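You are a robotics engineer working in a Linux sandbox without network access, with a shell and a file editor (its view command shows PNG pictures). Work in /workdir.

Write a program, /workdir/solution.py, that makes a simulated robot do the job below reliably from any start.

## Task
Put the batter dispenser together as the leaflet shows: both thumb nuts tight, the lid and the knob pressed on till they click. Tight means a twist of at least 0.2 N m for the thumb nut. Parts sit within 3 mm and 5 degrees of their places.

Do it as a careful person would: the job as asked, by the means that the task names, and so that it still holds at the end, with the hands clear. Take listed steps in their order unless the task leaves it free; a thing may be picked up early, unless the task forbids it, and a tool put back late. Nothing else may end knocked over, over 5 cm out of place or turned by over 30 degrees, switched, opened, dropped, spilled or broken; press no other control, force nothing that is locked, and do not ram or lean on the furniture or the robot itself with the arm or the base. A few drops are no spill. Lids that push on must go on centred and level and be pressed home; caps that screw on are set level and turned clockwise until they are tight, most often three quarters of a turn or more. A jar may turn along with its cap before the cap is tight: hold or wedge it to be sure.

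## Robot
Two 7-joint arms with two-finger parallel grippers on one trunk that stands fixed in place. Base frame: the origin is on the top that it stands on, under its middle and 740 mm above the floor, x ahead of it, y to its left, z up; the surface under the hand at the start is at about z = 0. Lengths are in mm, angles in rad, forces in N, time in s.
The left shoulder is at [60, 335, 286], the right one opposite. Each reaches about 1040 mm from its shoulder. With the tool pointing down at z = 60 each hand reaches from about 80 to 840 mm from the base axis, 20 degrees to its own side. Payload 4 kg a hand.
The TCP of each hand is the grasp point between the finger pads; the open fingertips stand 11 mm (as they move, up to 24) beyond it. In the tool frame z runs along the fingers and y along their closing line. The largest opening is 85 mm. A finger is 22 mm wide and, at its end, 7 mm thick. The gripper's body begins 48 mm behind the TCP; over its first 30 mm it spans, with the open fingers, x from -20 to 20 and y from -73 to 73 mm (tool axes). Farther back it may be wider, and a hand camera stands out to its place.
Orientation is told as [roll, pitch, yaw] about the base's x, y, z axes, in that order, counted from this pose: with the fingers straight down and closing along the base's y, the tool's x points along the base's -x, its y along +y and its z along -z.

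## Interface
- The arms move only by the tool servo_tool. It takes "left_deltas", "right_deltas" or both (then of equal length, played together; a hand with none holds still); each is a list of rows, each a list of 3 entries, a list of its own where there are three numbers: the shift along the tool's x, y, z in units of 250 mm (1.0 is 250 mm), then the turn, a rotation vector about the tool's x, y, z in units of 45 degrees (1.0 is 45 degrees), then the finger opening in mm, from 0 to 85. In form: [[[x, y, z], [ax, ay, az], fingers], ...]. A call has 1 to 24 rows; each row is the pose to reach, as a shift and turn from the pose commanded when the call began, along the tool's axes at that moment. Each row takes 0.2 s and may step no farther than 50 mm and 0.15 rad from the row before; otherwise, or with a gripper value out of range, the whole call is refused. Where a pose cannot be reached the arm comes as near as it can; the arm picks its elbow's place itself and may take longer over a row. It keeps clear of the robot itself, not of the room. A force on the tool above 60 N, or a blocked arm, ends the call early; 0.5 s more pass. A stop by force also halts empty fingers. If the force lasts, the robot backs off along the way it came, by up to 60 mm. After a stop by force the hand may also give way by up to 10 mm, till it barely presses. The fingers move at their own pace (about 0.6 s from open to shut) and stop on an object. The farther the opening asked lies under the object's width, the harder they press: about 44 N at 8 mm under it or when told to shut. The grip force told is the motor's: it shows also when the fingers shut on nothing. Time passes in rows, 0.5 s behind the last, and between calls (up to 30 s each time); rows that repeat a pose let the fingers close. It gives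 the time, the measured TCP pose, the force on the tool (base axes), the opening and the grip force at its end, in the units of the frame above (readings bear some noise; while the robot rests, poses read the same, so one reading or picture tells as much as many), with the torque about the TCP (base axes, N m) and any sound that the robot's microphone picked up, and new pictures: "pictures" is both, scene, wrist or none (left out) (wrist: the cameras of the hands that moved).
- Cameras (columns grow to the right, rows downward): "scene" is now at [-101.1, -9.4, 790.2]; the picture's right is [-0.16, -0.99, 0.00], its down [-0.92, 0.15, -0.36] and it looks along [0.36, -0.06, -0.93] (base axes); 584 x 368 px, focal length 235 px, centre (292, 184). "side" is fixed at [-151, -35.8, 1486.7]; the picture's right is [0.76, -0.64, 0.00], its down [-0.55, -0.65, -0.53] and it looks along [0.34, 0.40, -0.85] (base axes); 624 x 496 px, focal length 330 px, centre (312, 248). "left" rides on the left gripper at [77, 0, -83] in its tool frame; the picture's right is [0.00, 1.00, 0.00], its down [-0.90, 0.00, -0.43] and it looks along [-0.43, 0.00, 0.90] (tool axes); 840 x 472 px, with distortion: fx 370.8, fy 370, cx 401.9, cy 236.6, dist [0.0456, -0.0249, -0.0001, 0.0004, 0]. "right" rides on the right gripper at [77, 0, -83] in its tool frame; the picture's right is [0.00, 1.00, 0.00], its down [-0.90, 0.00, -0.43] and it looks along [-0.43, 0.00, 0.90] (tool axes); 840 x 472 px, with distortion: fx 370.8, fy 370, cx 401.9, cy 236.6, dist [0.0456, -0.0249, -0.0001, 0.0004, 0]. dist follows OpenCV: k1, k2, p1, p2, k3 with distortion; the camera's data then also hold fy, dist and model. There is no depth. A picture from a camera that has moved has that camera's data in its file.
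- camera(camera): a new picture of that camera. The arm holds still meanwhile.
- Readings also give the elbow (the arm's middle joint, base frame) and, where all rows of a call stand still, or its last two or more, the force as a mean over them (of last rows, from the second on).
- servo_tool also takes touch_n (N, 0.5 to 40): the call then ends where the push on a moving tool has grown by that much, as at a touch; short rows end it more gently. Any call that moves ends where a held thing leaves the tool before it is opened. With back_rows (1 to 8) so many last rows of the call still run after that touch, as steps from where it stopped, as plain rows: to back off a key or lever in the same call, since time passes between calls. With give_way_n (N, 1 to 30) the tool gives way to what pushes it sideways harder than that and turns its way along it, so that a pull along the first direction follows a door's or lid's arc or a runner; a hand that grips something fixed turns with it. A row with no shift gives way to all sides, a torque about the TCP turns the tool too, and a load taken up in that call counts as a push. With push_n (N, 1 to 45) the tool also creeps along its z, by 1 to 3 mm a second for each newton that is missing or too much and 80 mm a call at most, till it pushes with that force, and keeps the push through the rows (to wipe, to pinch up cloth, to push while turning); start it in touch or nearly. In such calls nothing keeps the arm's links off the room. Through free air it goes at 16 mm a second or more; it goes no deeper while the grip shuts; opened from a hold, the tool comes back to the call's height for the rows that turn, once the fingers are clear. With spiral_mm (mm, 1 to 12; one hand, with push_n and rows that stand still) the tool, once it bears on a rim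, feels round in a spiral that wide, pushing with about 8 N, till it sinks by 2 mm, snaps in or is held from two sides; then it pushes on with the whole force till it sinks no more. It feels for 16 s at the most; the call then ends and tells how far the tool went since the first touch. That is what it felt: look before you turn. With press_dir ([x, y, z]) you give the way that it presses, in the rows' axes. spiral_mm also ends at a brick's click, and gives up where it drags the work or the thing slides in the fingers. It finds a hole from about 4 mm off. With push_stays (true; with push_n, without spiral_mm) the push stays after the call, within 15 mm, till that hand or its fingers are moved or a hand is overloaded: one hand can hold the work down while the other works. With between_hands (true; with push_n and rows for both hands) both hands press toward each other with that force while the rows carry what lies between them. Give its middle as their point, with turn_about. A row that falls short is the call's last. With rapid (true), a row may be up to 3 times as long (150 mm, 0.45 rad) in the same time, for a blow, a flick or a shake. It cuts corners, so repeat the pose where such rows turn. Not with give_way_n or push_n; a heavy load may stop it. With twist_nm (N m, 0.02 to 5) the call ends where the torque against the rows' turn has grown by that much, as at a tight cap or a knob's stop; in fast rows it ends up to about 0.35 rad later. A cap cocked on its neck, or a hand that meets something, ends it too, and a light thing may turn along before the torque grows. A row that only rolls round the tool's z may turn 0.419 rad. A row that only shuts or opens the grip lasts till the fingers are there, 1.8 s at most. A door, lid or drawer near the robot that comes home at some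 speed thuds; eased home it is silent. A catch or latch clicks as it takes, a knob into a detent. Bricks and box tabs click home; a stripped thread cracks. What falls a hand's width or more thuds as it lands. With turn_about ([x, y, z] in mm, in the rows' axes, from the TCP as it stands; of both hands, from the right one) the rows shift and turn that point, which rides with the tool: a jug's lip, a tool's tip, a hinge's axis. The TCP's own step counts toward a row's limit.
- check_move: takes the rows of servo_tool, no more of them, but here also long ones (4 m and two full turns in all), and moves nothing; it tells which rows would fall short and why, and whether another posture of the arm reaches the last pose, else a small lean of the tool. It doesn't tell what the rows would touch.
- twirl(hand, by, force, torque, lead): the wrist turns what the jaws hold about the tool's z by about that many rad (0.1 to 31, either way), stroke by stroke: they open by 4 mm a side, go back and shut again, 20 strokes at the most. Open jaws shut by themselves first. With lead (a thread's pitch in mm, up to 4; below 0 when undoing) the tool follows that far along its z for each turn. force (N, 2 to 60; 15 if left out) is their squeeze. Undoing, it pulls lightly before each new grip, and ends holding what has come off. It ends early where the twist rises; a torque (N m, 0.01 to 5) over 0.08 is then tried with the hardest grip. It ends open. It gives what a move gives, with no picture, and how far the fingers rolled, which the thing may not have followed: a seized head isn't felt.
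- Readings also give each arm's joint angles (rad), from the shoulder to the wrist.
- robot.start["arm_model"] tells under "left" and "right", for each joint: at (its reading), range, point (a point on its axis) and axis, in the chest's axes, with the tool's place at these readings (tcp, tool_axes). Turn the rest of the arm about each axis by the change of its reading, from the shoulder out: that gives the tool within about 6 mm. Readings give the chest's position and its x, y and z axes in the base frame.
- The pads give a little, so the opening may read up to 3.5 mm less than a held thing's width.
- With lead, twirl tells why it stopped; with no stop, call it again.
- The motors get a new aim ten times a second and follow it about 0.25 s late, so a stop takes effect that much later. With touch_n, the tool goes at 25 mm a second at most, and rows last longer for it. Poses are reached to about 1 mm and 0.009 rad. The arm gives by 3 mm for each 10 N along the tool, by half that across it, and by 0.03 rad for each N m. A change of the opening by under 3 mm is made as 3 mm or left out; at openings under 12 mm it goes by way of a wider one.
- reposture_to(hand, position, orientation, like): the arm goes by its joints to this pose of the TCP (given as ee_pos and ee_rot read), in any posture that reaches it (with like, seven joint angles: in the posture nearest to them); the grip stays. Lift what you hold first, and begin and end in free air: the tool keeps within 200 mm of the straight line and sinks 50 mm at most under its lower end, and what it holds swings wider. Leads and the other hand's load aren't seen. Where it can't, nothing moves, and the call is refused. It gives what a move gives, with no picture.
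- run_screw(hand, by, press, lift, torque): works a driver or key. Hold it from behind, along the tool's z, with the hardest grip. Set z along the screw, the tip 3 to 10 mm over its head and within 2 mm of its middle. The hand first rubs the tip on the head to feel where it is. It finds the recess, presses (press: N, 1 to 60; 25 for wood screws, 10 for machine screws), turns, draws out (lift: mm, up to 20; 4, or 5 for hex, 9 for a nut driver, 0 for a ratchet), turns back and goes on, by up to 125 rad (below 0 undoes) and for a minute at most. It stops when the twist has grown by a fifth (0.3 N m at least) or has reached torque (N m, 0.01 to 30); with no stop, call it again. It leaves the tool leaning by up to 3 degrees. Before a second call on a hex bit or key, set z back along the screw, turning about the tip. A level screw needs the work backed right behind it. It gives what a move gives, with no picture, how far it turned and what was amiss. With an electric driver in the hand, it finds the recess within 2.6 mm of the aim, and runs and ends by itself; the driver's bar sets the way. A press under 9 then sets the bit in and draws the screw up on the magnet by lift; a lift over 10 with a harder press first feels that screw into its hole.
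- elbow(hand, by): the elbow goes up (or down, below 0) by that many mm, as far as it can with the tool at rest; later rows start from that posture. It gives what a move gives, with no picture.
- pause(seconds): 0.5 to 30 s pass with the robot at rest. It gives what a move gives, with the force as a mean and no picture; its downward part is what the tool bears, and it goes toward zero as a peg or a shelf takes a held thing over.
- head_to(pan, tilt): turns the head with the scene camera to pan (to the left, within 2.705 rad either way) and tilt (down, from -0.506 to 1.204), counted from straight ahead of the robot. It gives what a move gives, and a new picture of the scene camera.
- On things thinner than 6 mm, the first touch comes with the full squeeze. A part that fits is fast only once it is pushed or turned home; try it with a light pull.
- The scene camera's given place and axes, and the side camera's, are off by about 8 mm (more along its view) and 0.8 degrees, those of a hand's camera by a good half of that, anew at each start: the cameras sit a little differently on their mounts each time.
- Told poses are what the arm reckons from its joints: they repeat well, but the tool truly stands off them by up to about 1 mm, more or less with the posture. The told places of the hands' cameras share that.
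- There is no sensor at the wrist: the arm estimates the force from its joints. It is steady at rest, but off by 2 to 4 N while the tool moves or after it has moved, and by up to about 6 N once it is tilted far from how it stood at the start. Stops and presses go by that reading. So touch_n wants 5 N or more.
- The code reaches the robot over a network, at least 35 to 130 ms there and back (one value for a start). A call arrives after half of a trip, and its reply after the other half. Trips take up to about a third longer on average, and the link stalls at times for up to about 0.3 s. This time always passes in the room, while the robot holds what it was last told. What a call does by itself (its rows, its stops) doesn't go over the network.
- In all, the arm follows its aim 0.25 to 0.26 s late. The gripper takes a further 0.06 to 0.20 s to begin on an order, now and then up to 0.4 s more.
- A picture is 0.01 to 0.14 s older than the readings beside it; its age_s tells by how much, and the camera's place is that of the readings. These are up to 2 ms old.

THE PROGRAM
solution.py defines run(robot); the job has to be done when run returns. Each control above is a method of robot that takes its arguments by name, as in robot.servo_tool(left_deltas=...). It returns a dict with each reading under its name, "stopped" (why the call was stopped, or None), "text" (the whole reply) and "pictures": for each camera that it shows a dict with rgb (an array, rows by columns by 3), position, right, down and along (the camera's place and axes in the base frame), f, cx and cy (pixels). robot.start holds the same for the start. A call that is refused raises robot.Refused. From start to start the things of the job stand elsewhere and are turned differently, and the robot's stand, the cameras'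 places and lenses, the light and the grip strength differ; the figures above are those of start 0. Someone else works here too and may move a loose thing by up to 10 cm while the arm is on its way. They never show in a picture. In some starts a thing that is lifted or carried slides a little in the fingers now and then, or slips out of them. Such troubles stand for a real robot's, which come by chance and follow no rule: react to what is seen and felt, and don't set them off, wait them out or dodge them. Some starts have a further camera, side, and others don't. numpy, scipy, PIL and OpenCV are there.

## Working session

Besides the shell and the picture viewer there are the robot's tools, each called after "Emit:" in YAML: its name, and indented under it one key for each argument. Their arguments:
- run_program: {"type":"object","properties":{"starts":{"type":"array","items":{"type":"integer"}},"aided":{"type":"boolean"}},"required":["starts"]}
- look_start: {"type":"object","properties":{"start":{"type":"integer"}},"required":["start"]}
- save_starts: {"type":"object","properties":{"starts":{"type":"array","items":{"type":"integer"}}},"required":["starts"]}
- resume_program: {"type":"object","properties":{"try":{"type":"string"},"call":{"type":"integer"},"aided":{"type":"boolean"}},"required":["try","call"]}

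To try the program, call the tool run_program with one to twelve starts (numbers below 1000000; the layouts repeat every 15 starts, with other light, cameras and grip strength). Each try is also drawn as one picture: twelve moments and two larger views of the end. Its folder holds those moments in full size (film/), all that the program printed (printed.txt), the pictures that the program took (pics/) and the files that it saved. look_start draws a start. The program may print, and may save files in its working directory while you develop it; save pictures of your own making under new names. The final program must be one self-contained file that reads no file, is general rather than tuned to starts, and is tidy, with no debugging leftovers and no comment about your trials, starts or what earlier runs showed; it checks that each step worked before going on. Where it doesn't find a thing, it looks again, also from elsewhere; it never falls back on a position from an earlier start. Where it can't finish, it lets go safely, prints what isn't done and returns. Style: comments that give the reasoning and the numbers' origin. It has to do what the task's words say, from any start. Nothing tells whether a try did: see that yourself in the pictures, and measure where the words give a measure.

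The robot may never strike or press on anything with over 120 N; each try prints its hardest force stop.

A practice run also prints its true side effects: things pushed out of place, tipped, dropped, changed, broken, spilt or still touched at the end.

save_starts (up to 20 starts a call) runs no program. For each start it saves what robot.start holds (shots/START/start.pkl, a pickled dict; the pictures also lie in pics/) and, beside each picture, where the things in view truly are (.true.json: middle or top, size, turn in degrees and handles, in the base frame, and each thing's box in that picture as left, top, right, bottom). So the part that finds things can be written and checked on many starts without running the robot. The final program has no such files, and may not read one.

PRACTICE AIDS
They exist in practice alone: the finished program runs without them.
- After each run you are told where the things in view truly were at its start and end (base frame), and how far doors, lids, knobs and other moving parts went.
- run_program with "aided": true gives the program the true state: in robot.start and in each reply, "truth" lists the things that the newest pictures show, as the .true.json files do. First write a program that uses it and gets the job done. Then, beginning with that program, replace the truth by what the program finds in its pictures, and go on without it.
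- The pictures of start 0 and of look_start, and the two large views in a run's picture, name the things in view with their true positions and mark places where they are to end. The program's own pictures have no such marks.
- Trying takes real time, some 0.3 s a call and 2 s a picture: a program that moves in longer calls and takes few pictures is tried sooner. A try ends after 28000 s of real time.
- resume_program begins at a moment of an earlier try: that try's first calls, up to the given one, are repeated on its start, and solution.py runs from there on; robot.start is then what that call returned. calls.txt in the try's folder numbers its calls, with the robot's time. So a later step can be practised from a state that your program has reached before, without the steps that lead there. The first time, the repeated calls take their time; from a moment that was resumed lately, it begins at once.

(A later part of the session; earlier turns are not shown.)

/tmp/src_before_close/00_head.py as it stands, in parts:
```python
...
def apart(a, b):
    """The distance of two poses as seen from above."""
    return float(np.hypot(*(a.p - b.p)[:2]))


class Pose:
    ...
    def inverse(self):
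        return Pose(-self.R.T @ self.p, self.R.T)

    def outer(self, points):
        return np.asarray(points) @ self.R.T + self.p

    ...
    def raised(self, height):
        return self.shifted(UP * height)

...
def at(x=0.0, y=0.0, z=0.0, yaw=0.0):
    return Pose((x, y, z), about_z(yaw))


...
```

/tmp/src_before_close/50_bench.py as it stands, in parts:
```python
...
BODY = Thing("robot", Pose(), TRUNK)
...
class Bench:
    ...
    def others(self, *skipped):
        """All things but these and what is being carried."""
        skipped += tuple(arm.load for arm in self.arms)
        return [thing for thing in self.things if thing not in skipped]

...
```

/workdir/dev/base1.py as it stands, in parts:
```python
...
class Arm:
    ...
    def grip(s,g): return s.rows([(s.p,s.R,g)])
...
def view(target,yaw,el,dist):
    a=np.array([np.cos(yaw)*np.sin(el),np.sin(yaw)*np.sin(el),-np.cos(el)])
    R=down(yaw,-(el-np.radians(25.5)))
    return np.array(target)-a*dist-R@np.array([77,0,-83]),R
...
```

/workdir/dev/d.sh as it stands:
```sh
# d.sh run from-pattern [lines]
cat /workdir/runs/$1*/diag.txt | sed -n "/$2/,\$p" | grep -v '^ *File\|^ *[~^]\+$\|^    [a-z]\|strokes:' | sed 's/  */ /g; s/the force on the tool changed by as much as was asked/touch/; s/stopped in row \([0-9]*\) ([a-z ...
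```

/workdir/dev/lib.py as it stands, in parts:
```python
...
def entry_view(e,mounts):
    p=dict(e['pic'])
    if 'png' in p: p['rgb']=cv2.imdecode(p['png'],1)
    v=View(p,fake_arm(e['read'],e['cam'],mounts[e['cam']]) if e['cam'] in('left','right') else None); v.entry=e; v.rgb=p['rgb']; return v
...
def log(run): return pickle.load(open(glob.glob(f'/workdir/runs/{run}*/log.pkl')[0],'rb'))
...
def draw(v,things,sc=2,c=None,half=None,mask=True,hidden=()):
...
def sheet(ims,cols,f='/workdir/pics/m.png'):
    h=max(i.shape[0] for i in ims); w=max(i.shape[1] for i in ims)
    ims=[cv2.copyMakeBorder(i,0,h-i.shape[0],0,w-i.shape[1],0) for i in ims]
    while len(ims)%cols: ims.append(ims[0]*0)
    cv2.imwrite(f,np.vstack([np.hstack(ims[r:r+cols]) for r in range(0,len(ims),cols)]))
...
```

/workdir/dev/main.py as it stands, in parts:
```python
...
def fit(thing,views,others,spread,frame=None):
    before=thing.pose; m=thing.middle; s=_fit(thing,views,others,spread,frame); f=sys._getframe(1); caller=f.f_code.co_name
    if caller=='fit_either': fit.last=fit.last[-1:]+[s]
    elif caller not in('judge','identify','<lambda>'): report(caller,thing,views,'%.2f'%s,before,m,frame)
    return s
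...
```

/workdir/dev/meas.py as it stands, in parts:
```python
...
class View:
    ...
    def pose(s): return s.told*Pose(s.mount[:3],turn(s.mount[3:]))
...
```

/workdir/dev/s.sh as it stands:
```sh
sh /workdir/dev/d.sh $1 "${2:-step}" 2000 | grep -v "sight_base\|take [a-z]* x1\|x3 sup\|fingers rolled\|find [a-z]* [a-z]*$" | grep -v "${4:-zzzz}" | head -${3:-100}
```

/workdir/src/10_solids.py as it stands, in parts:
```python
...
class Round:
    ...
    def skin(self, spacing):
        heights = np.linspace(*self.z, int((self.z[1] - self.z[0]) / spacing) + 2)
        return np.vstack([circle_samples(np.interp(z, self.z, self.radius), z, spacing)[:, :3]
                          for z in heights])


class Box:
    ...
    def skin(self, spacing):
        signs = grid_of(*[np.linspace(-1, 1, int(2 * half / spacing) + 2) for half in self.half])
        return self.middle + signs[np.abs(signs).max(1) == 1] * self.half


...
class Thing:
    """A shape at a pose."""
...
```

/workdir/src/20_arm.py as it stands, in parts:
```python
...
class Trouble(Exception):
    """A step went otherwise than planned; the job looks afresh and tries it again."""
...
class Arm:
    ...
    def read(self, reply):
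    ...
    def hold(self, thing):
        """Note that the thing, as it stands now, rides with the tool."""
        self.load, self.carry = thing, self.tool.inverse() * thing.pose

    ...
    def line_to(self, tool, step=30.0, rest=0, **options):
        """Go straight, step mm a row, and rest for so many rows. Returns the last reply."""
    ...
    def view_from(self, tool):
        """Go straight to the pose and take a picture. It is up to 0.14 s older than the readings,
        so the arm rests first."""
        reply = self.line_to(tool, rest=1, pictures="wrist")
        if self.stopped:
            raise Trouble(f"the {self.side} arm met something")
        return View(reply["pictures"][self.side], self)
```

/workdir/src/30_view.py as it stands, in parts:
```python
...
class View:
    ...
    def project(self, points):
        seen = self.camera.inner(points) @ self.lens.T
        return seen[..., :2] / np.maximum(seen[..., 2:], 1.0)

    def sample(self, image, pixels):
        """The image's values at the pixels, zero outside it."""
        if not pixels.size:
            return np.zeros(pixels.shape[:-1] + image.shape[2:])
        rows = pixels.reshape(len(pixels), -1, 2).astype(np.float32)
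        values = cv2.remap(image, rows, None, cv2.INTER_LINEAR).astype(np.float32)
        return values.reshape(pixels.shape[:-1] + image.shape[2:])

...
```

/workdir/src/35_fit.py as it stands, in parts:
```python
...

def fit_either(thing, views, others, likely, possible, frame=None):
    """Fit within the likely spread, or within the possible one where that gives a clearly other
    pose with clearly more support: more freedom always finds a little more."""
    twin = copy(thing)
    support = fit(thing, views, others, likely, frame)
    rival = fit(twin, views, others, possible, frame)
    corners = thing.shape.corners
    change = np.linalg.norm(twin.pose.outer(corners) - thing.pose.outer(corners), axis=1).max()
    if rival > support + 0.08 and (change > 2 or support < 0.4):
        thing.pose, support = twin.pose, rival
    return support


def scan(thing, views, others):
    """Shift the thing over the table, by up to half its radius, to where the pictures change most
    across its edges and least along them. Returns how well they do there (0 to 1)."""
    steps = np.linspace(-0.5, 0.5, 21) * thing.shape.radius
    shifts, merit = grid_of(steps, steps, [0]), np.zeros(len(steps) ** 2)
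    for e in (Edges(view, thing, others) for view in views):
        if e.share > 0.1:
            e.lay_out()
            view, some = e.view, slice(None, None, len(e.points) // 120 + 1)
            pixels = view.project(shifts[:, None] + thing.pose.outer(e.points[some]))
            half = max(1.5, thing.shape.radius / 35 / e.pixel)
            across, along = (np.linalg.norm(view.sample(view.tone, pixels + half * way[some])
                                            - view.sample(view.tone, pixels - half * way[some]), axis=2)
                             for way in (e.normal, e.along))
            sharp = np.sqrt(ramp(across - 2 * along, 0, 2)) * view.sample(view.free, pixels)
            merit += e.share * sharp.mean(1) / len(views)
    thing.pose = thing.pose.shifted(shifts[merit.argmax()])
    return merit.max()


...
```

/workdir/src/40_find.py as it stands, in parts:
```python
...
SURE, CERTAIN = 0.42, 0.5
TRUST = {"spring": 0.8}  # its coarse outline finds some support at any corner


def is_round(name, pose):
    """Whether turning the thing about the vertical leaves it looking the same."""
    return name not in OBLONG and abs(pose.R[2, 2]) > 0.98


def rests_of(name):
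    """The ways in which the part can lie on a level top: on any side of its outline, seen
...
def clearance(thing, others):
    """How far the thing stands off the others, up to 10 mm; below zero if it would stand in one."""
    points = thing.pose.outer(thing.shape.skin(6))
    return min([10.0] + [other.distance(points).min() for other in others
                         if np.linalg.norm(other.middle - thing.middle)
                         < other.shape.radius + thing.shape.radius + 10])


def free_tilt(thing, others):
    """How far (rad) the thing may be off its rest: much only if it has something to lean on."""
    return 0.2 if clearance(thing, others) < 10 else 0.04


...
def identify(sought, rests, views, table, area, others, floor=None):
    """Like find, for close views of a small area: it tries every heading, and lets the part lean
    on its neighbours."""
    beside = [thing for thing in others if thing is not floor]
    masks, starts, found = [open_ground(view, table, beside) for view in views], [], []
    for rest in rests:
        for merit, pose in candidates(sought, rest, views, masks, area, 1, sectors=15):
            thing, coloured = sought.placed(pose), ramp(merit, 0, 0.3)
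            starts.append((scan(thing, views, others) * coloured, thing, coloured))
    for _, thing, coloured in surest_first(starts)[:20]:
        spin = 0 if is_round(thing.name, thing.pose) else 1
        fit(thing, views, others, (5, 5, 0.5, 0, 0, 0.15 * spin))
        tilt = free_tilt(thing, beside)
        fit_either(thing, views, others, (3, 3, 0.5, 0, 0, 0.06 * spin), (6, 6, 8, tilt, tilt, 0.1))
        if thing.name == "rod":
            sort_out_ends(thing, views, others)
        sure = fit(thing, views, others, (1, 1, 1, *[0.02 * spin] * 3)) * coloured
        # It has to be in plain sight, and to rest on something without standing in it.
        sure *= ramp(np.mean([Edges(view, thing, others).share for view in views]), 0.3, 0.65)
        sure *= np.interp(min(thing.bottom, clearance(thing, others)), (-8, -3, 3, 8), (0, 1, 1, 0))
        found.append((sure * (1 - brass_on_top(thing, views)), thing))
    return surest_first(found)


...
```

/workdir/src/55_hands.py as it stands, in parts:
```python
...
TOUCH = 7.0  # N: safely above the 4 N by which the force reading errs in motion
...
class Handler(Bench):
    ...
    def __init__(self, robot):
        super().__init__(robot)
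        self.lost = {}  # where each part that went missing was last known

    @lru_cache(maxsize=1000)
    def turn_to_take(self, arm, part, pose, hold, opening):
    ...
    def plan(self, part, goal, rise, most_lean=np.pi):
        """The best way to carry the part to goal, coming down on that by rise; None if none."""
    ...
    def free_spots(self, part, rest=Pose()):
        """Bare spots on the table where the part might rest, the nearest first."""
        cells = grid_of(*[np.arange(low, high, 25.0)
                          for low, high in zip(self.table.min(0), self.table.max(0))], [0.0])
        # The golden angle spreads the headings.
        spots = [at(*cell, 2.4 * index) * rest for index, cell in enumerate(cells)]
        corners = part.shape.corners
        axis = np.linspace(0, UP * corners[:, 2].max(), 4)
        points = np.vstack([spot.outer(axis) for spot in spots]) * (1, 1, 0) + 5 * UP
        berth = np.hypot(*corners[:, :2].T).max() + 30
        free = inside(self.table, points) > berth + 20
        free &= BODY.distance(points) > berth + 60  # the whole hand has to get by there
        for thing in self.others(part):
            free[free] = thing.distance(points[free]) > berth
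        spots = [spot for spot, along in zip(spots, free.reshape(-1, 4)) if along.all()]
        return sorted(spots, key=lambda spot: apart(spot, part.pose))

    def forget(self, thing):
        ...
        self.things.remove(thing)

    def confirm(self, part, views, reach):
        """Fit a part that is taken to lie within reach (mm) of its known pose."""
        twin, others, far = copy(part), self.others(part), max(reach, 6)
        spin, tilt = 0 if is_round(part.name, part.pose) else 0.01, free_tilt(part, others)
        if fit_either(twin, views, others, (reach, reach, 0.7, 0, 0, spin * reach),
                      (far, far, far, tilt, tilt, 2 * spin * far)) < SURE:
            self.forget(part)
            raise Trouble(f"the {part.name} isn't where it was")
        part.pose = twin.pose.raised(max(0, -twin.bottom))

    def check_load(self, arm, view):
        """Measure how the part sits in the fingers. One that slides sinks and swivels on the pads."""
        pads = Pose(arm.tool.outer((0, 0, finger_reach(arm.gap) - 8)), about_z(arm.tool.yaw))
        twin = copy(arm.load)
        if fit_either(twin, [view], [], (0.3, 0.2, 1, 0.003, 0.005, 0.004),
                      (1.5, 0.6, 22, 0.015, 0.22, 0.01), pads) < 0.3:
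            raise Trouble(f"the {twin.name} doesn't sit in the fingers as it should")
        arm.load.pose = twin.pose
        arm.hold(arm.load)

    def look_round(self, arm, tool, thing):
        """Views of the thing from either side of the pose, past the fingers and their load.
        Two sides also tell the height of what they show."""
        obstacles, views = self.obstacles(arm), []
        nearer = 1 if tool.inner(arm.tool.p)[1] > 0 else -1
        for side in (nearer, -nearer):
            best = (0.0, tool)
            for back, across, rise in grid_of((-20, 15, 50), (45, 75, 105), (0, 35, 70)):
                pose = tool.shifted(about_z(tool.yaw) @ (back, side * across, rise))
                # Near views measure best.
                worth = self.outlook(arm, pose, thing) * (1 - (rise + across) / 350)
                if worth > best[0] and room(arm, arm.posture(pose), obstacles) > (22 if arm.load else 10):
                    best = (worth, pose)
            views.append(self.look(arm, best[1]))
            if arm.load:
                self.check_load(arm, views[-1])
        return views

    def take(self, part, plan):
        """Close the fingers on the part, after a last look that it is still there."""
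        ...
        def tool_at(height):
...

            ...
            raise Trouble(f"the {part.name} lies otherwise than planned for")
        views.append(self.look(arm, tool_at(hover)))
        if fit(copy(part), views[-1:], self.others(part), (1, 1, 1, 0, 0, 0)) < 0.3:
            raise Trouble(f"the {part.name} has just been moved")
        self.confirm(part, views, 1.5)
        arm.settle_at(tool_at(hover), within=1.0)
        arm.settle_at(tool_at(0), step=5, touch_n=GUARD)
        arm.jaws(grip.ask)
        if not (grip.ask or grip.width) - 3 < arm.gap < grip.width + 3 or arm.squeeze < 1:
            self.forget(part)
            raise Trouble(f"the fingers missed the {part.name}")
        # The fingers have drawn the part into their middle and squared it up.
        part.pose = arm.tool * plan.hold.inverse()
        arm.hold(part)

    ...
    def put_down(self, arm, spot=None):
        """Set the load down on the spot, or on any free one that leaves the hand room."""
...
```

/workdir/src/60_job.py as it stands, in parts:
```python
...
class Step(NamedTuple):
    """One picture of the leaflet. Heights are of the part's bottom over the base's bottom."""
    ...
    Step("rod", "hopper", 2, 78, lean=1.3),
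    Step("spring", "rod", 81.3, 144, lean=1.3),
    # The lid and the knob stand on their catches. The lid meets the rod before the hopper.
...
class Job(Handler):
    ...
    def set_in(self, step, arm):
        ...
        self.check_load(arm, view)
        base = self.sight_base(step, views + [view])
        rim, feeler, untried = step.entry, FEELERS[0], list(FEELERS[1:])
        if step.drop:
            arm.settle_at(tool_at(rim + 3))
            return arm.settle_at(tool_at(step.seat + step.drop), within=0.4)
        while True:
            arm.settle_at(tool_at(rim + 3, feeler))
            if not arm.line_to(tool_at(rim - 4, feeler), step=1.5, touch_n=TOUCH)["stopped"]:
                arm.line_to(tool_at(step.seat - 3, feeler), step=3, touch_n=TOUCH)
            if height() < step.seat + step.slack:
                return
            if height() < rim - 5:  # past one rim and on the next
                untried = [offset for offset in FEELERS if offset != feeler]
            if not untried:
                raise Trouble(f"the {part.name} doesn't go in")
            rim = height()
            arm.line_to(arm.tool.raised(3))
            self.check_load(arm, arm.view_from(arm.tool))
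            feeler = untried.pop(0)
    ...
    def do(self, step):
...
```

```bash
cd /workdir; sh dev/s.sh 047_start105 "== step 6" 22 "find \|ident" | cut -c1-170; sh dev/s.sh 047_start106 "== step 3" 8 "find \|ident" | cut -c1-170;  sh dev/s.sh 047_start106 "== step 4" 8 "find \|ident" | cut -c1-170; sed -n 56,122p src/30_view.py
```

```text
== step 6 ring call 266 t 857 real 525
 [272] confirm ring x2 sup 0.67/0.69 moved [0 0.3 2.3] [0 0 0] at [602.4 124.1 2.3] err [-0.6 1.1 2.3]
 [278] take raised Trouble: the fingers missed the ring
== step 6 ring call 280 t 876 real 535
 [298] confirm ring x2 sup 0.90/0.91 moved [0 0.5 0 ] [0 0 0] at [599.6 122.4 0.1] err [-0.4 0.4 0.1]
 [303] took ring left lean 32 gap 6.0
 [306] check_load ring x1 sup 0.68/0.88 moved [1.4 0.2 -1.1] [0 -0.2 0.2] at [325.8 93.2 143.6] err [-0.2 0.1 -0.4] truetilt 1
 [307] check_load ring x1 sup 0.90/0.90 moved [0.3 0 0.1] [0 0 0] at [307.9 181.9 178.1] err [-0.1 1 -0.9] truetilt 1
 [310] check_load ring x1 sup 0.89/0.91 moved [0.1 0 0 ] [0 0 0] at [368.4 148.5 124.1] err [-0.6 0.5 -0.9] truetilt 1
 [318] set in, over seat by [-0.5 -0.4 20.1]
 [334] confirm ring x2 sup 0.83/0.85 moved [-0.7 0 -0.1] [0 0 0] at [367.3 148 95.9] err [-0.7 0 -0.1]
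== step 7 hopper call 334 t 961 real 586
 [340] confirm hopper x2 sup 0.77/0.77 moved [1.6 0.8 0 ] [0 0 0] at [142.8 106.4 0 ] err [-0.2 0.4 0 ]
 [347] took hopper left lean 0 gap 5.6
 [353] check_load hopper x1 sup 0.55/0.76 moved [-0.3 0.6 -1.5] [0.2 -0.2 -0.1] at [300.6 138.2 144.1] err [0 1.2 -0.9] truetilt 1
 [354] check_load hopper x1 sup 0.69/0.77 moved [-0.1 0.6 0.5] [0.3 0 0 ] at [351.2 212 143.9] tilt 0.6 err [-0.4 0.2 -0.1] truetilt 1
 [357] check_load hopper x1 sup 0.77/0.79 moved [-0.1 0.3 0.2] [0.2 0 0 ] at [367.1 147.5 125.6] err [-0.9 0.5 -0.4]
 [363] set in, over seat by [0 -0.4 -0.3]
 [367] confirm hopper x2 sup 0.74/0.75 moved [-0.5 -0.6 -0.4] [0 0 0] at [366.6 146.4 103.6] err [-1.4 -0.6 -0.4]
== step 8 strainer call 367 t 1010 real 620
 [373] confirm strainer x2 sup 0.62/0.63 moved [0.3 2.4 -0.3] [0 0 0] at [233.4 -227.6 -0.3] err [-0.6 1.4 -0.3]
 [379] took strainer left lean 0 gap 17.6
== step 3 nut call 169 t 314 real 208
 [174] confirm nut x2 sup 0.57/0.56 moved [-1.2 -1 0.5] [0 0 0] at [513 96.3 0.5] err [0 -0.7 0.5]
 [180] took nut left lean 0 gap 23.9
 [182] check_load nut x1 sup 0.59/0.65 moved [0.1 0.1 -0.8] [0 0.1 0 ] at [426.6 187.2 118 ] err [-0.4 -0.8 0 ] truetilt 1
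 [183] check_load nut x1 sup 0.61/0.65 moved [0.1 0 -0.2] [0 0.1 0 ] at [487.8 262.6 118.8] err [-0.3 -0.4 -0.2]
 [187] check_load nut x1 sup 0.62/0.64 moved [0.1 0 -0.2] [0 0.1 0 ] at [487.7 215.3 99.1] err [-0.3 -0.7 0.1] truetilt 1
 [192] NOTE r4: touch | z 123.3 F [-1.0, 0.4, 1.5] gap 23.9
 [192] set in, over seat by [0.7 -1.1 7.1]
== step 4 nut call 199 t 532 real 334
 [205] confirm nut x2 sup 0.57/0.58 moved [9.4 -7.9 0.1] [0 0 0] at [819.5 322.6 0.1] err [0.5 -1.4 0.1]
 [205] take raised Trouble: the nut lies otherwise than planned for
== step 4 nut call 207 t 547 real 342
 [210] confirm nut x2 sup 0.58/0.58 moved [0.1 0.1 -0.1] [0 0 0] at [819.6 322.7 -0.1] err [0.6 -1.3 -0.1]
 [216] took nut left lean 11 gap 24.8
 [219] check_load nut x1 sup 0.51/0.60 moved [0.1 0.1 0.3] [0 -0.1 0 ] at [759.6 360.1 60.3] err [0.7 0.1 0.3] truetilt 1
 [226] confirm nut x2 sup 0.58/0.57 moved [-0.5 -0.9 0.5] [0 0 0] at [759.4 359.3 0.5] err [0.4 -0.7 0.5]
class View:
    """A picture, freed of lens distortion, with the pose of its camera."""

    def __init__(self, picture, arm=None):
        axes = np.array([picture["right"], picture["down"], picture["along"]]).T
        self.told = Pose(picture["position"], Rotation.from_matrix(axes).as_matrix())
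        self.lens = np.array([[picture["f"], 0, picture["cx"]],
                              [0, picture.get("fy", picture["f"]), picture["cy"]], [0, 0, 1]])
        self.size = picture["rgb"].shape[1::-1]
        source = cv2.initUndistortRectifyMap(
            self.lens, np.array(picture.get("dist", np.zeros(5)), float), None, self.lens,
            self.size, cv2.CV_32FC1)
        rgb = cv2.remap(picture["rgb"], *source, cv2.INTER_CUBIC,
                        borderMode=cv2.BORDER_REPLICATE).astype(np.float32)
        self.layers = {name: np.uint8(255 * layer) for name, layer in colour_layers(rgb).items()}
        self.twins = {}
        # The root evens out the grain between dark and bright areas.
        self.tone = cv2.GaussianBlur(np.sqrt(rgb + 8), (0, 0), 0.7)
        self.grain = np.median(np.linalg.norm(np.diff(self.tone, axis=1), axis=2))
        free = cv2.remap(np.ones(self.size[::-1], np.uint8), *source, cv2.INTER_NEAREST)
        self.arm, self.mount = arm, arm.mount if arm else np.zeros(6)
        if arm:
            # The told place of a hand camera is steadiest when taken from the TCP's reading.
            self.tool = Pose(arm.tool.p, self.told.R @ CAMERA.R.T)
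            self.told = self.tool * CAMERA
            self.blank_shape(free, finger_shape(round(arm.gap)), self.tool)
        # Till the mount is known, the fingers may show 20 pixels from where they are expected.
        margin = 4 if self.mount.any() or not arm else 20
        self.free = cv2.erode(free, None, iterations=margin).astype(np.float32)
        self.free[:4] = self.free[-4:] = self.free[:, :4] = self.free[:, -4:] = 0
        self.unhidden = self.free.copy()
        self.blank_shape(self.unhidden, TRUNK, Pose())
        self.riders = [copy(arm.load)] if arm and arm.load else []
        for rider in self.riders:
            self.blank_shape(self.unhidden, rider.shape, rider.pose)

    def blank(self, mask, corners):
        """Clear the mask where the hull of these corners stands in the picture."""
        # Lines between the corners stand in for those that lie behind the camera.
        points = np.vstack([np.linspace(corners, np.roll(corners, by, 0), 12).reshape(-1, 3)
                            for by in (1, len(corners) // 2)])
        pixels = self.project(points[self.camera.inner(points)[:, 2] > 10])
        if len(pixels) > 2:
            cv2.fillConvexPoly(mask, cv2.convexHull(pixels.astype(np.int32)), 0)

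    def blank_shape(self, mask, shape, pose):
        for solid in shape.solids:
            self.blank(mask, (pose * solid.place).outer(solid.corners()))

    def layer(self, colour):
        return self.layers[colour] / np.float32(255)

    def coarser(self, factor):
        """The view with pixels that many times as wide, in two tones: blueness and brightness."""
        def shrunk(image):
            return cv2.GaussianBlur(image, (0, 0), 0.6 * factor)[::factor, ::factor].copy()

        if factor not in self.twins:
            twin = self.twins[factor] = copy(self)
            twin.twins, twin.lens = {}, self.lens / [[factor], [factor], [1]]
            tone = np.dstack([20 * np.log(self.tone[..., 2] / self.tone[..., 0]), self.tone.mean(2)])
            twin.tone = shrunk(tone)
            twin.layers = {"table": shrunk(self.layers["table"])}
            twin.free = self.free[::factor, ::factor].copy()
            twin.grain = np.median(np.linalg.norm(np.diff(twin.tone, axis=1), axis=2))
        return self.twins[factor]
```

```bash
cd /workdir; sh dev/d.sh 047_start105 "== step 6" 12 | cut -c1-170; awk '$1>=272 && $1<=279' runs/047_start105/trace.txt | tr -d ',' | cut -c1-150; cat runs/047*/diag.txt | grep "confirm.*x3" | sed 's/  */ /g' | awk '{print $3,$6}' | sed 's/\/.*//' | sort | awk '{a[$1]=a[$1]" "$2} END{for(k in a) print k,a[k]}'
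```

```text
== step 6 ring call 266 t 857 real 525
 [272] confirm ring x2 sup 0.67/0.69 moved [0 0.3 2.3] [0 0 0] at [602.4 124.1 2.3] err [-0.6 1.1 2.3]
 [273] take ring x1 sup 0.90 moved [0.5 -0.3 -0.6] [0 0 0] at [602.8 123.8 1.7] err [-0.2 0.8 1.7]
 [273] confirm ring x3 sup 0.68/0.69 moved [0.3 -0.2 0.7] [0 0 0] at [602.7 123.9 3 ] err [-0.3 0.9 3 ]
 [278] take raised Trouble: the fingers missed the ring
== step 6 ring call 280 t 876 real 535
 [293] identify ring x2 sup 0.94/0.94 moved [0 0 0] [0 0 0] at [599.6 122 0 ] err [-0.4 0 0 ]
 [298] confirm ring x2 sup 0.90/0.91 moved [0 0.5 0 ] [0 0 0] at [599.6 122.4 0.1] err [-0.4 0.4 0.1]
 [299] take ring x1 sup 0.90 moved [-0.3 -0.1 0.1] [0 0 0] at [599.3 122.4 0.2] err [-0.7 0.4 0.2]
 [299] confirm ring x3 sup 0.87/0.88 moved [-0.1 0 0 ] [0 0 0] at [599.5 122.4 0.1] err [-0.5 0.4 0.1]
 [303] took ring left lean 32 gap 6.0
 [306] check_load ring x1 sup 0.68/0.88 moved [1.4 0.2 -1.1] [0 -0.2 0.2] at [325.8 93.2 143.6] err [-0.2 0.1 -0.4] truetilt 1
272 servo_tool r take 866.3 [643.5 73.2 93.5] [-0.004 0.548 -2.143] [0.475 0.869 -0.03 1.389 -0.559 0.457 0.962] [-0.1 -0.5 2.4] 20.4
273 servo_tool r take 867.6 [615.2 110.8 67.4] [0.003 0.55 -2.14] [0.557 0.901 -0.035 1.429 -0.569 0.356 0.922] [0.8 1.0 1.2] 20.4
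274 servo_tool r take 869.7 [615.5 110.3 33.4] [0.003 0.552 -2.14] [0.527 0.962 -0.086 1.436 -0.572 0.283 0.956] [-2.5 0.0 1.9] 20.4
275 servo_tool r take 870.5 [614.6 110.6 32.6] [-0.005 0.546 -2.138] [0.524 0.965 -0.087 1.428 -0.571 0.298 0.958] [-1.9 -0.4 3.9] 20.4
276 servo_tool r take 871.2 [614.6 110.6 32.5] [0.003 0.552 -2.134] [0.524 0.963 -0.093 1.436 -0.571 0.283 0.963] [-0.8 1.1 1.3] 20.4
277 servo_tool r take 872.0 [614.6 110.7 32.6] [0.003 0.552 -2.134] [0.524 0.963 -0.093 1.436 -0.571 0.283 0.963] [-0.8 1.1 1.3] 20.4
278 servo_tool r take 873.2 [614.8 112.1 35.7] [-0.002 0.553 -2.138] [0.524 0.962 -0.093 1.431 -0.572 0.291 0.96] [-1.0 -0.2 4.3] 0.0
279 servo_tool r recover 874.3 [615.0 110.2 32.6] [-0.002 0.553 -2.138] [0.515 0.965 -0.101 1.436 -0.572 0.283 0.969] [-0.3 -0.9 0.6] 30.0
grid  0.68 0.69 0.70 0.71 0.75 0.77 0.80
rod  0.75 0.75 0.77 0.77 0.78 0.78
strainer  0.62 0.66 0.66 0.67 0.69 0.69 0.76 0.77
nut  0.55 0.55 0.56 0.56 0.56 0.57 0.57 0.57 0.58 0.58 0.59 0.59 0.59 0.59
hopper  0.65 0.68 0.70 0.72 0.75 0.76
lid  0.58 0.69 0.73 0.73 0.74
ring  0.68 0.86 0.86 0.87 0.87 0.89 0.90
knob  0.66 0.68 0.75 0.75 0.77
bridge  0.46 0.56 0.61 0.63 0.63 0.65
spring  0.51 0.52 0.52 0.55 0.62 0.72 0.76 0.79 0.81 0.84 0.85 0.85
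nozzle  0.52 0.56 0.57 0.60 0.63 0.64
tray  0.60 0.61 0.63 0.63 0.64 0.64
```

```bash
cd /workdir; for s in 105 106 107 108 109 110; do echo $s; grep "mount\|took .* right" runs/047_start$s/diag.txt | sed 's/  */ /g' | cut -c1-90; done; sh dev/d.sh 047_start105 "== step 5" 14 | cut -c1-150; sed -n 155,190p src/35_fit.py
```

```text
105
 mount left [1.52 4.38 5.19] [ 6.2 -7.8 -2.3]
 mount right [2.56 0.55 2.13] [ 4.1 -6.6 10. ]
 mount left [1.23 4.01 6.18] [ 2.8 -7.7 0.8]
 mount right [2.54 0.18 1.95] [ 2.4 -8.2 8.6]
 [249] took nozzle right lean 0 gap 27.6
106
 mount left [ 2.95 0.9 -11.55] [ 8. -5.4 -1.8]
 mount right [2.44 1. 5.74] [ -1.9 -12.1 -4.7]
 mount left [ 3.37 1.43 -11.23] [ 8.5 -3.8 3.7]
 mount right [1.81 1. 5.81] [ -2.4 -10.9 -6.3]
 [355] took hopper right lean 0 gap 5.2
107
 mount left [ 0.99 -0.48 -3.03] [-5.9 0.1 -2.8]
 mount right [ 1.16 6.04 -7.96] [-6.6 -2.9 -5.4]
 mount left [-0.52 -1.14 -2.59] [-7.5 1.6 -4.4]
108
 mount left [1.73 3.79 2.9 ] [-0.1 -3.1 0.4]
 mount right [2.35 0.73 3.62] [-6.5 -3.9 5.5]
 mount left [1.68 3.55 3.23] [-0.1 -2.8 1.8]
 mount right [3.12 0.48 3.31] [-7.5 -6.5 6.8]
 [485] took lid right lean 20 gap 30.0
109
 mount left [1.44 0.88 3.96] [-1.3 -2. -1.3]
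 mount right [ 3.48 0.37 -1.21] [ 2.2 -0.8 -5.4]
 mount left [1.25 0.22 4.36] [-2.5 -1.3 0.7]
110
 mount left [4.38 3.95 4.72] [-2.9 0.1 4.9]
 mount right [-2.84 -0. -1.78] [-4.2 9.4 -2.3]
 mount left [4.66 4.01 5.38] [-2.3 0.4 4.5]
 mount right [-1.93 0.83 -1.91] [-3.1 6.3 -3.8]
 [375] took hopper right lean 0 gap 5.3
== step 5 nozzle call 217 t 748 real 467
 mount right [2.54 0.18 1.95] [2.4 -8.2 8.6]
 [243] confirm nozzle x2 sup 0.62/0.63 moved [-0.5 -0.1 -0.3] [0 0 0] at [229.1 302.5 -0.3] err [-0.9 -0.5 -0.3]
 [244] take nozzle x1 sup 0.65 moved [0 0.5 0.7] [0 0 0] at [229.1 303 0.7] err [-0.9 0 0.7]
 [244] confirm nozzle x3 sup 0.52/0.52 moved [0.1 0.1 0.2] [0 0 0] at [229.2 302.6 0.2] err [-0.8 -0.4 0.2]
 [249] took nozzle right lean 0 gap 27.6
 [254] check_load nozzle x1 sup 0.54/0.55 moved [-0.1 0.1 -0.8] [0 0 -0] at [290.8 222 128.6] err [-1.1 0 0.6]
 [255] check_load nozzle x1 sup 0.62/0.62 moved [-0.1 -0.1 0 ] [0 0.1 0 ] at [441.7 122.8 128.5] err [-0.4 0.9 0.5]
 [255] sight_base bridge x2 sup 0.74 moved [-0.1 -0.3 -0.1] [0 0 -0] at [367.6 147.2 77.9] err [-1.4 0.2 -0.1]
 [258] check_load nozzle x1 sup 0.59/0.60 moved [0 0.1 0 ] [0 0 -0] at [367.9 147.3 91.1] err [-0.2 0.3 0.1]
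 [258] sight_base bridge x3 sup 0.72 moved [0 0 -0.2] [0 0 -0] at [367.6 147.3 77.8] err [-1.4 0.3 -0.2]
 [262] set in, over seat by [-0.3 0.2 0.6]
 [266] confirm nozzle x2 sup 0.67/0.67 moved [0 0.2 0.6] [0 0 0] at [367.6 147.5 60.6] err [-0.4 0.5 0.6]
== step 6 ring call 266 t 857 real 525
                             for way in (e.normal, e.along))
            sharp = np.sqrt(ramp(across - 2 * along, 0, 2)) * view.sample(view.free, pixels)
            merit += e.share * sharp.mean(1) / len(views)
    thing.pose = thing.pose.shifted(shifts[merit.argmax()])
    return merit.max()


def calibrate(arms, things, views, others, reaches):
    """Adjust the cameras' mounts and the things' places on the table until all views agree."""
    size = 6 * len(arms) + 3 * len(things)
    # The mounts are told to within about 5 mm and half a degree.
    prior = np.r_[np.tile([5.0] * 3 + [0.01] * 3, len(arms)), np.tile([10, 10, 0.1], len(things))]
    for count, reach in enumerate(reaches):
        if count % 3 == 0:
            edges = [Edges(view, thing, [t for t in others if t is not thing])
                     for view in views if view.arm in arms for thing in things]
        normal, pull = np.diag(prior ** -2.0), np.zeros(size)
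        pull[:6 * len(arms)] = -np.concatenate([arm.mount for arm in arms])
        pull /= prior ** 2
        for e in (e for e in edges if e.share > 0.4):
            miss, weight = e.peaks(reach)
            rows, weight = np.zeros((len(miss), size)), weight * VIEW_WEIGHT * e.share / len(miss)
            first = 6 * arms.index(e.view.arm)
            rows[:, first:first + 6] = e.by_mount
            first = 6 * len(arms) + 3 * things.index(e.thing)
            rows[:, first:first + 3] = e.by_thing[:, [0, 1, 5]]
            normal, pull = normal + rows.T * weight @ rows, pull + rows.T @ (weight * miss)
        step = np.linalg.solve(normal, pull)
        for arm, change in zip(arms, step[:6 * len(arms)].reshape(-1, 6)):
            arm.mount += change
        for thing, (x, y, yaw) in zip(things, step[6 * len(arms):].reshape(-1, 3)):
            thing.nudge(np.array([x, y, 0, 0, 0, yaw]))
```

```bash
cd /workdir; cat > /tmp/t24.py <<'E'
exec(open('/workdir/dev/lib.py').read())
L=[e for e in log('047_start105') if e['n'] in (271,272,273)]; M={k:np.array(m) for k,m in L[0]['state']['mounts'].items()}
V=[entry_view(e,M) for e in L]; ims=[]
for v in V:
    r=Thing('ring',at(603,123,0)); s=fit(r,[v],[],(4,4,0,0,0,0)); print(v.entry['n'],np.round(s,2),r.pose.p,v.tool.p,v.entry['read']['right_joint angles'],v.entry['pic'].get('age_s')); ims.append(draw(v,[r],3,r.middle,150))
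r=Thing('ring',at(603,123,0)); print(fit(r,V[:2],[],(8,8,.7,0,0,0)),r.pose.p)
sheet(ims,3)
E
python /tmp/t24.py;  awk '$1>=267 && $1<=272' runs/047_start105/trace.txt | tr -d ',' | cut -c1-150
```

```text
271 0.88 [602.95 123.51   0.  ] [550.4  92.5 130.5] [0.607, 0.688, -0.012, 1.646, -0.593, 0.349, 0.906] 0.086
272 0.9 [601.62 124.71   0.  ] [643.5  73.2  93.5] [0.475, 0.869, -0.03, 1.389, -0.559, 0.457, 0.962] 0.099
273 0.87 [602.8  123.79   0.  ] [615.2 110.8  67.4] [0.557, 0.901, -0.035, 1.429, -0.569, 0.356, 0.922] 0.104
0.6772358907772186 [602.36 124.06   2.3 ]
267 servo_tool r take 858.8 [376.8 80.5 175.2] [0.007 0.0 -2.161] [0.894 0.609 -0.035 1.447 0.03 1.086 0.045] [-1.6 0.6 -0.6] 20.4
268 reposture_to r take 859.6 [376.8 80.5 175.2] [0.007 0.0 -2.161] [0.894 0.609 -0.035 1.447 0.03 1.086 0.045] [-1.6 0.7 -0.6] 20.4
269 reposture_to r take 862.7 [550.1 92.6 153.8] [0.0 0.55 -2.137] [0.609 0.649 -0.007 1.625 -0.524 0.401 0.827] [-0.8 1.0 1.9] 20.4
270 reposture_to r take 863.6 [549.5 92.7 129.3] [0.0 0.55 -2.137] [0.607 0.688 -0.014 1.648 -0.595 0.346 0.908] [0.3 -0.6 2.2] 20.4
271 servo_tool r take 864.6 [550.4 92.5 130.5] [0.002 0.55 -2.137] [0.607 0.688 -0.012 1.646 -0.593 0.349 0.906] [0.7 -0.2 1.7] 20.4
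272 servo_tool r take 866.3 [643.5 73.2 93.5] [-0.004 0.548 -2.143] [0.475 0.869 -0.03 1.389 -0.559 0.457 0.962] [-0.1 -0.5 2.4] 20.4
```

```bash
cd /workdir; python - <<'E'
def sub(p,*pairs):
    s=open(p).read()
    for a,b in pairs:
        assert s.count(a)==1,(p,a,s.count(a)); s=s.replace(a,b)
    open(p,'w').write(s)
sub('src/40_find.py',('''def free_tilt(thing, others):
    """How far (rad) the thing may be off its rest: much only if it has something to lean on."""
    return 0.2 if clearance(thing, others) < 10 else 0.04
''','''def is_alone(thing, others):
    """Whether the thing has nothing but the table to stand or lean on."""
    return clearance(thing, others) >= 10
'''),("        tilt = free_tilt(thing, beside)\n","        tilt = 0.04 if is_alone(thing, beside) else 0.2\n"),
('''TRUST = {"spring": 0.8}  # its coarse outline finds some support at any corner
''',''))
sub('src/35_fit.py',('''def fit_either(thing''','''TRUST = {"spring": 0.8}  # its coarse outline finds some support at any corner


def fit_either(thing'''),("    if rival > support + 0.08 and","    if rival * TRUST.get(thing.name, 1) > support + 0.08 and"),
('''def scan(thing''','''def likeness(thing, view, earlier):
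    """How alike the fine detail is in two views, where the later one has the thing (up to 1)."""
    pixels, details = view.project(thing.pose.outer(thing.shape.skin(1))), []
    for each in (view, earlier):
        fine, coarse = (cv2.GaussianBlur(each.tone.mean(2), (0, 0), blur) for blur in (1, 4))
        details.append(each.sample(fine - coarse, pixels))
    return np.corrcoef(details)[0, 1]


def scan(thing'''))
sub('src/55_hands.py',('''        spin, tilt = 0 if is_round(part.name, part.pose) else 0.01, free_tilt(part, others)
''','''        alone = is_alone(part, others)
        spin, tilt = 0 if is_round(part.name, part.pose) else 0.01, 0.04 if alone else 0.2
'''),('''        part.pose = twin.pose.raised(max(0, -twin.bottom))
''','''        # The arm knows the table's height to a millimetre, which is better than the views do.
        part.pose = twin.pose.raised(np.clip(twin.bottom, 0, 1 if alone else None) - twin.bottom)
'''),('''        twin = copy(arm.load)
        if fit_either(twin, [view], [], (0.3, 0.2, 1, 0.003, 0.005, 0.004),
                      (1.5, 0.6, 22, 0.015, 0.22, 0.01), pads) < 0.3:
''','''        twin, earlier, self.load_view = copy(arm.load), self.load_view, view
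        likely, possible = (0.3, 0.2, 1, 0.003, 0.005, 0.004), (1.5, 0.6, 22, 0.015, 0.22, 0.01)
        if twin.name == "spring":
            # Its outline is too vague to tell a swivel, but that changes its coils' pattern.
            likely, possible = (0, 0, 1, 0, 0, 0), (0, 0, 22, 0, 0, 0)
            if earlier and likeness(twin, view, earlier) < 0.4:
                raise Trouble("the spring has moved in the fingers")
        if fit_either(twin, [view], [], likely, possible, pads) < 0.3:
'''),('''        self.lost = {}  # where each part that went missing was last known
''','''        self.lost = {}  # where each part that went missing was last known
        self.load_view = None  # the last view of the part that is being carried
'''),('''        part.pose = arm.tool * plan.hold.inverse()
''','''        part.pose, self.load_view = arm.tool * plan.hold.inverse(), None
'''),('''        """Bare spots on the table where the part might rest, the nearest first."""''',
'''        """Bare spots on the table where the part might rest, the nearest and roomiest first."""'''),
('''        free &= BODY.distance(points) > berth + 60  # the whole hand has to get by there
        for thing in self.others(part):
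            free[free] = thing.distance(points[free]) > berth
        spots = [spot for spot, along in zip(spots, free.reshape(-1, 4)) if along.all()]
        return sorted(spots, key=lambda spot: apart(spot, part.pose))
''','''        cramp = np.zeros(len(points))
        for thing in self.others(part) + [BODY]:
            distance = thing.distance(points[free])
            if thing.top > 70:  # the whole hand has to get by these
                cramp[free] = np.maximum(cramp[free], berth + 90 - distance)
            free[free] = distance > berth
        costs = [apart(spot, part.pose) for spot in spots] + 3 * cramp.reshape(-1, 4).max(1)
        return [spots[k] for k in np.argsort(costs) if free.reshape(-1, 4)[k].all()]
'''))
sub('src/60_job.py',('''    Step("spring", "rod", 81.3, 144, lean=1.3),''','''    # Once it is well down the rod, the spring slides home by itself.
    Step("spring", "rod", 81.3, 144, slack=20, lean=1.3),'''),
('''            if not arm.line_to(tool_at(rim - 4, feeler), step=1.5, touch_n=TOUCH)["stopped"]:
''','''            if not arm.line_to(tool_at(rim - 4, feeler), step=1.5, touch_n=TOUCH)["stopped"]:
                if part.name == "spring":  # it may have given way on the rod's tip unfelt
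                    self.check_load(arm, arm.view_from(arm.tool))
'''),
('''        if arm.load:
            self.put_down(arm)
        if isinstance(trouble, Shifted)''','''        if arm.load:
            self.put_down(arm)
            if len(rests_of(part.name)) > 1:
                self.forget(part)  # it may have toppled
        if isinstance(trouble, Shifted)'''))
E
grep -n "in_seat" src/*.py; sed -n 1,40p dev/dry.py | cut -c1-220
```

```text
src/60_job.py:67:    def in_seat(self, step, part, slack):
src/60_job.py:259:        if not self.in_seat(step, part, 3):
src/60_job.py:270:        if not self.in_seat(step, part, step.slack):
exec(open('/workdir/dev/lib.py').read()); exec(open('/workdir/dev/kin.py').read())
src=open('/workdir/dev/layouts.py').read().split('\n',1)[1].split("if __name__")[0]; exec(src)
View=lambda *a:None
def full_layout(n):
    T=layout(n); N=[t.name for t in T]; g=lambda k:T[N.index(k)]
    if 'rest' not in N: T.append(Thing('rest',g('bridge').pose.raised(-14)))
    if 'block' not in N: T.append(Thing('block',g('rod').pose*at(-45)))
    if 'leaflet' not in N: T.append(Thing('leaflet',at(172,52,0,np.radians(89))))
    if 'spring' not in N: T.append(Thing('spring',g('block').pose*at(-30,-80)))
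    return T
class Dry(Job):
    def confirm(s,*a): pass
    def check_load(s,a,v): pass
    def sight_base(s,a,v): return s.named(a.base)[0].pose
    def tighten(s,a,b): s.let_go(b)
    def press(s,a): pass
    def carry_over(s,arm):
        p=arm.load.pose; super().carry_over(arm); s.note.append('%s%d/%d'%('^' if apart(p,arm.load.pose)>1 else '_',arm.load.bottom,apart(arm.load.pose,s.named('stand')[0].pose)))
    def take(s,part,plan):
        s.note.append('%s:%s%s'%(part.name[:3],plan.arm.side[0],round(np.degrees(np.pi-plan.hold.tilt)) or '')); s.robot.width=GRIPS[part.name].width
        return super().take(part,plan)
    def let_go(s,a): s.robot.width=0; super().let_go(a)
def fit(*a,**k): return 1
def calibrate(*a): pass
class K2(Kin):
    width=0
    def servo_tool(s,**kw):
        d=super().servo_tool(**kw); k='left' if 'left_deltas' in kw else 'right'
        if not s.d[k+'_finger_gap']>s.width: d[k+'_finger_gap']=s.d[k+'_finger_gap']=s.width
        d[k+'_grip_force']=s.d[k+'_grip_force']=40
        return d
for n in map(int,sys.argv[1:]):
    r=K2(n); b=Dry(r); b.note=[]; t=time.time()
    table_outline=lambda v:disc(np.array([380,0.]),600)
    b.open_up(); b.things=full_layout(n); b.busy=b.arms[0]
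    for st in STEPS:
        try: b.do(st)
        except Trouble as e:
            b.note.append('FAIL %s %s'%(st.part,e)); break
    print(n,' '.join(b.note),r.swings,round(r.path),'%.0fs'%(time.time()-t),flush=True)
```

```bash
cd /workdir; python - <<'E'
p='src/55_hands.py'; s=open(p).read()
a="if not (grip.ask or grip.width) - 3 < arm.gap < grip.width + 3 or arm.squeeze < 1:"
assert a in s
s=s.replace(a,"if abs(arm.gap - grip.width) > 3 or arm.squeeze < 1:")
open(p,'w').write(s)
E
cat runs/047*/diag.txt | grep took | awk '{print $3,$NF}' | sort | awk '{a[$1]=a[$1]" "$2} END{for(k in a) print k,a[k]}'; cd /workdir; OMP_NUM_THREADS=1 python dev/dry.py 1 12 | cut -c1-300; sh dev/build.sh dev/rec.py dev/main.py
```

```text
grid  18.3 18.4 18.8 18.8 18.9 18.9 18.9
rod  6.7 6.8 6.8 6.8 6.9 7.2
strainer  17.6 17.6 18.0 18.0 18.3 18.7 18.8 18.9
nut  23.9 23.9 24.0 24.0 24.5 24.5 24.8 25.2 25.5 25.5 25.9 26.0 26.0 26.0
hopper  5.1 5.1 5.2 5.3 5.5 5.6
lid  27.6 27.9 28.4 28.5 30.0
ring  5.9 5.9 6.0 6.0 6.5 6.7
knob  26.7 27.2 27.2 27.3 28.0
bridge  53.9 54.0 54.0 54.0 54.0 54.1
spring  11.5 14.4 14.4 14.4 14.4 14.5 14.8 14.8 14.8 14.9
nozzle  26.7 27.5 27.6 27.9 28.0 28.1
tray  57.9 57.9 58.0 58.0 58.0 58.0
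1 tra:l _38/178 gri:l ^42/203 bri:l ^77/263 nut:l _112/106 nut:l11 nut:l ^35/130 noz:l11 ^31/179 rin:l32 ^61/168 hop:r ^31/164 str:l ^32/235 rod:l ^74/128 spr:l _32/181 lid:l20 ^31/258 kno:l ^31/168 88 26491 28s
12 tra:r11 ^65/202 gri:l _32/182 bri:l ^47/272 nut:l _112/125 nut:l ^34/117 noz:l ^31/141 rin:l32 ^32/164 hop:l _32/228 str:l ^31/190 rod:l ^75/106 spr:l ^31/143 lid:r ^31/187 kno:l ^32/129 88 27423 25s
```

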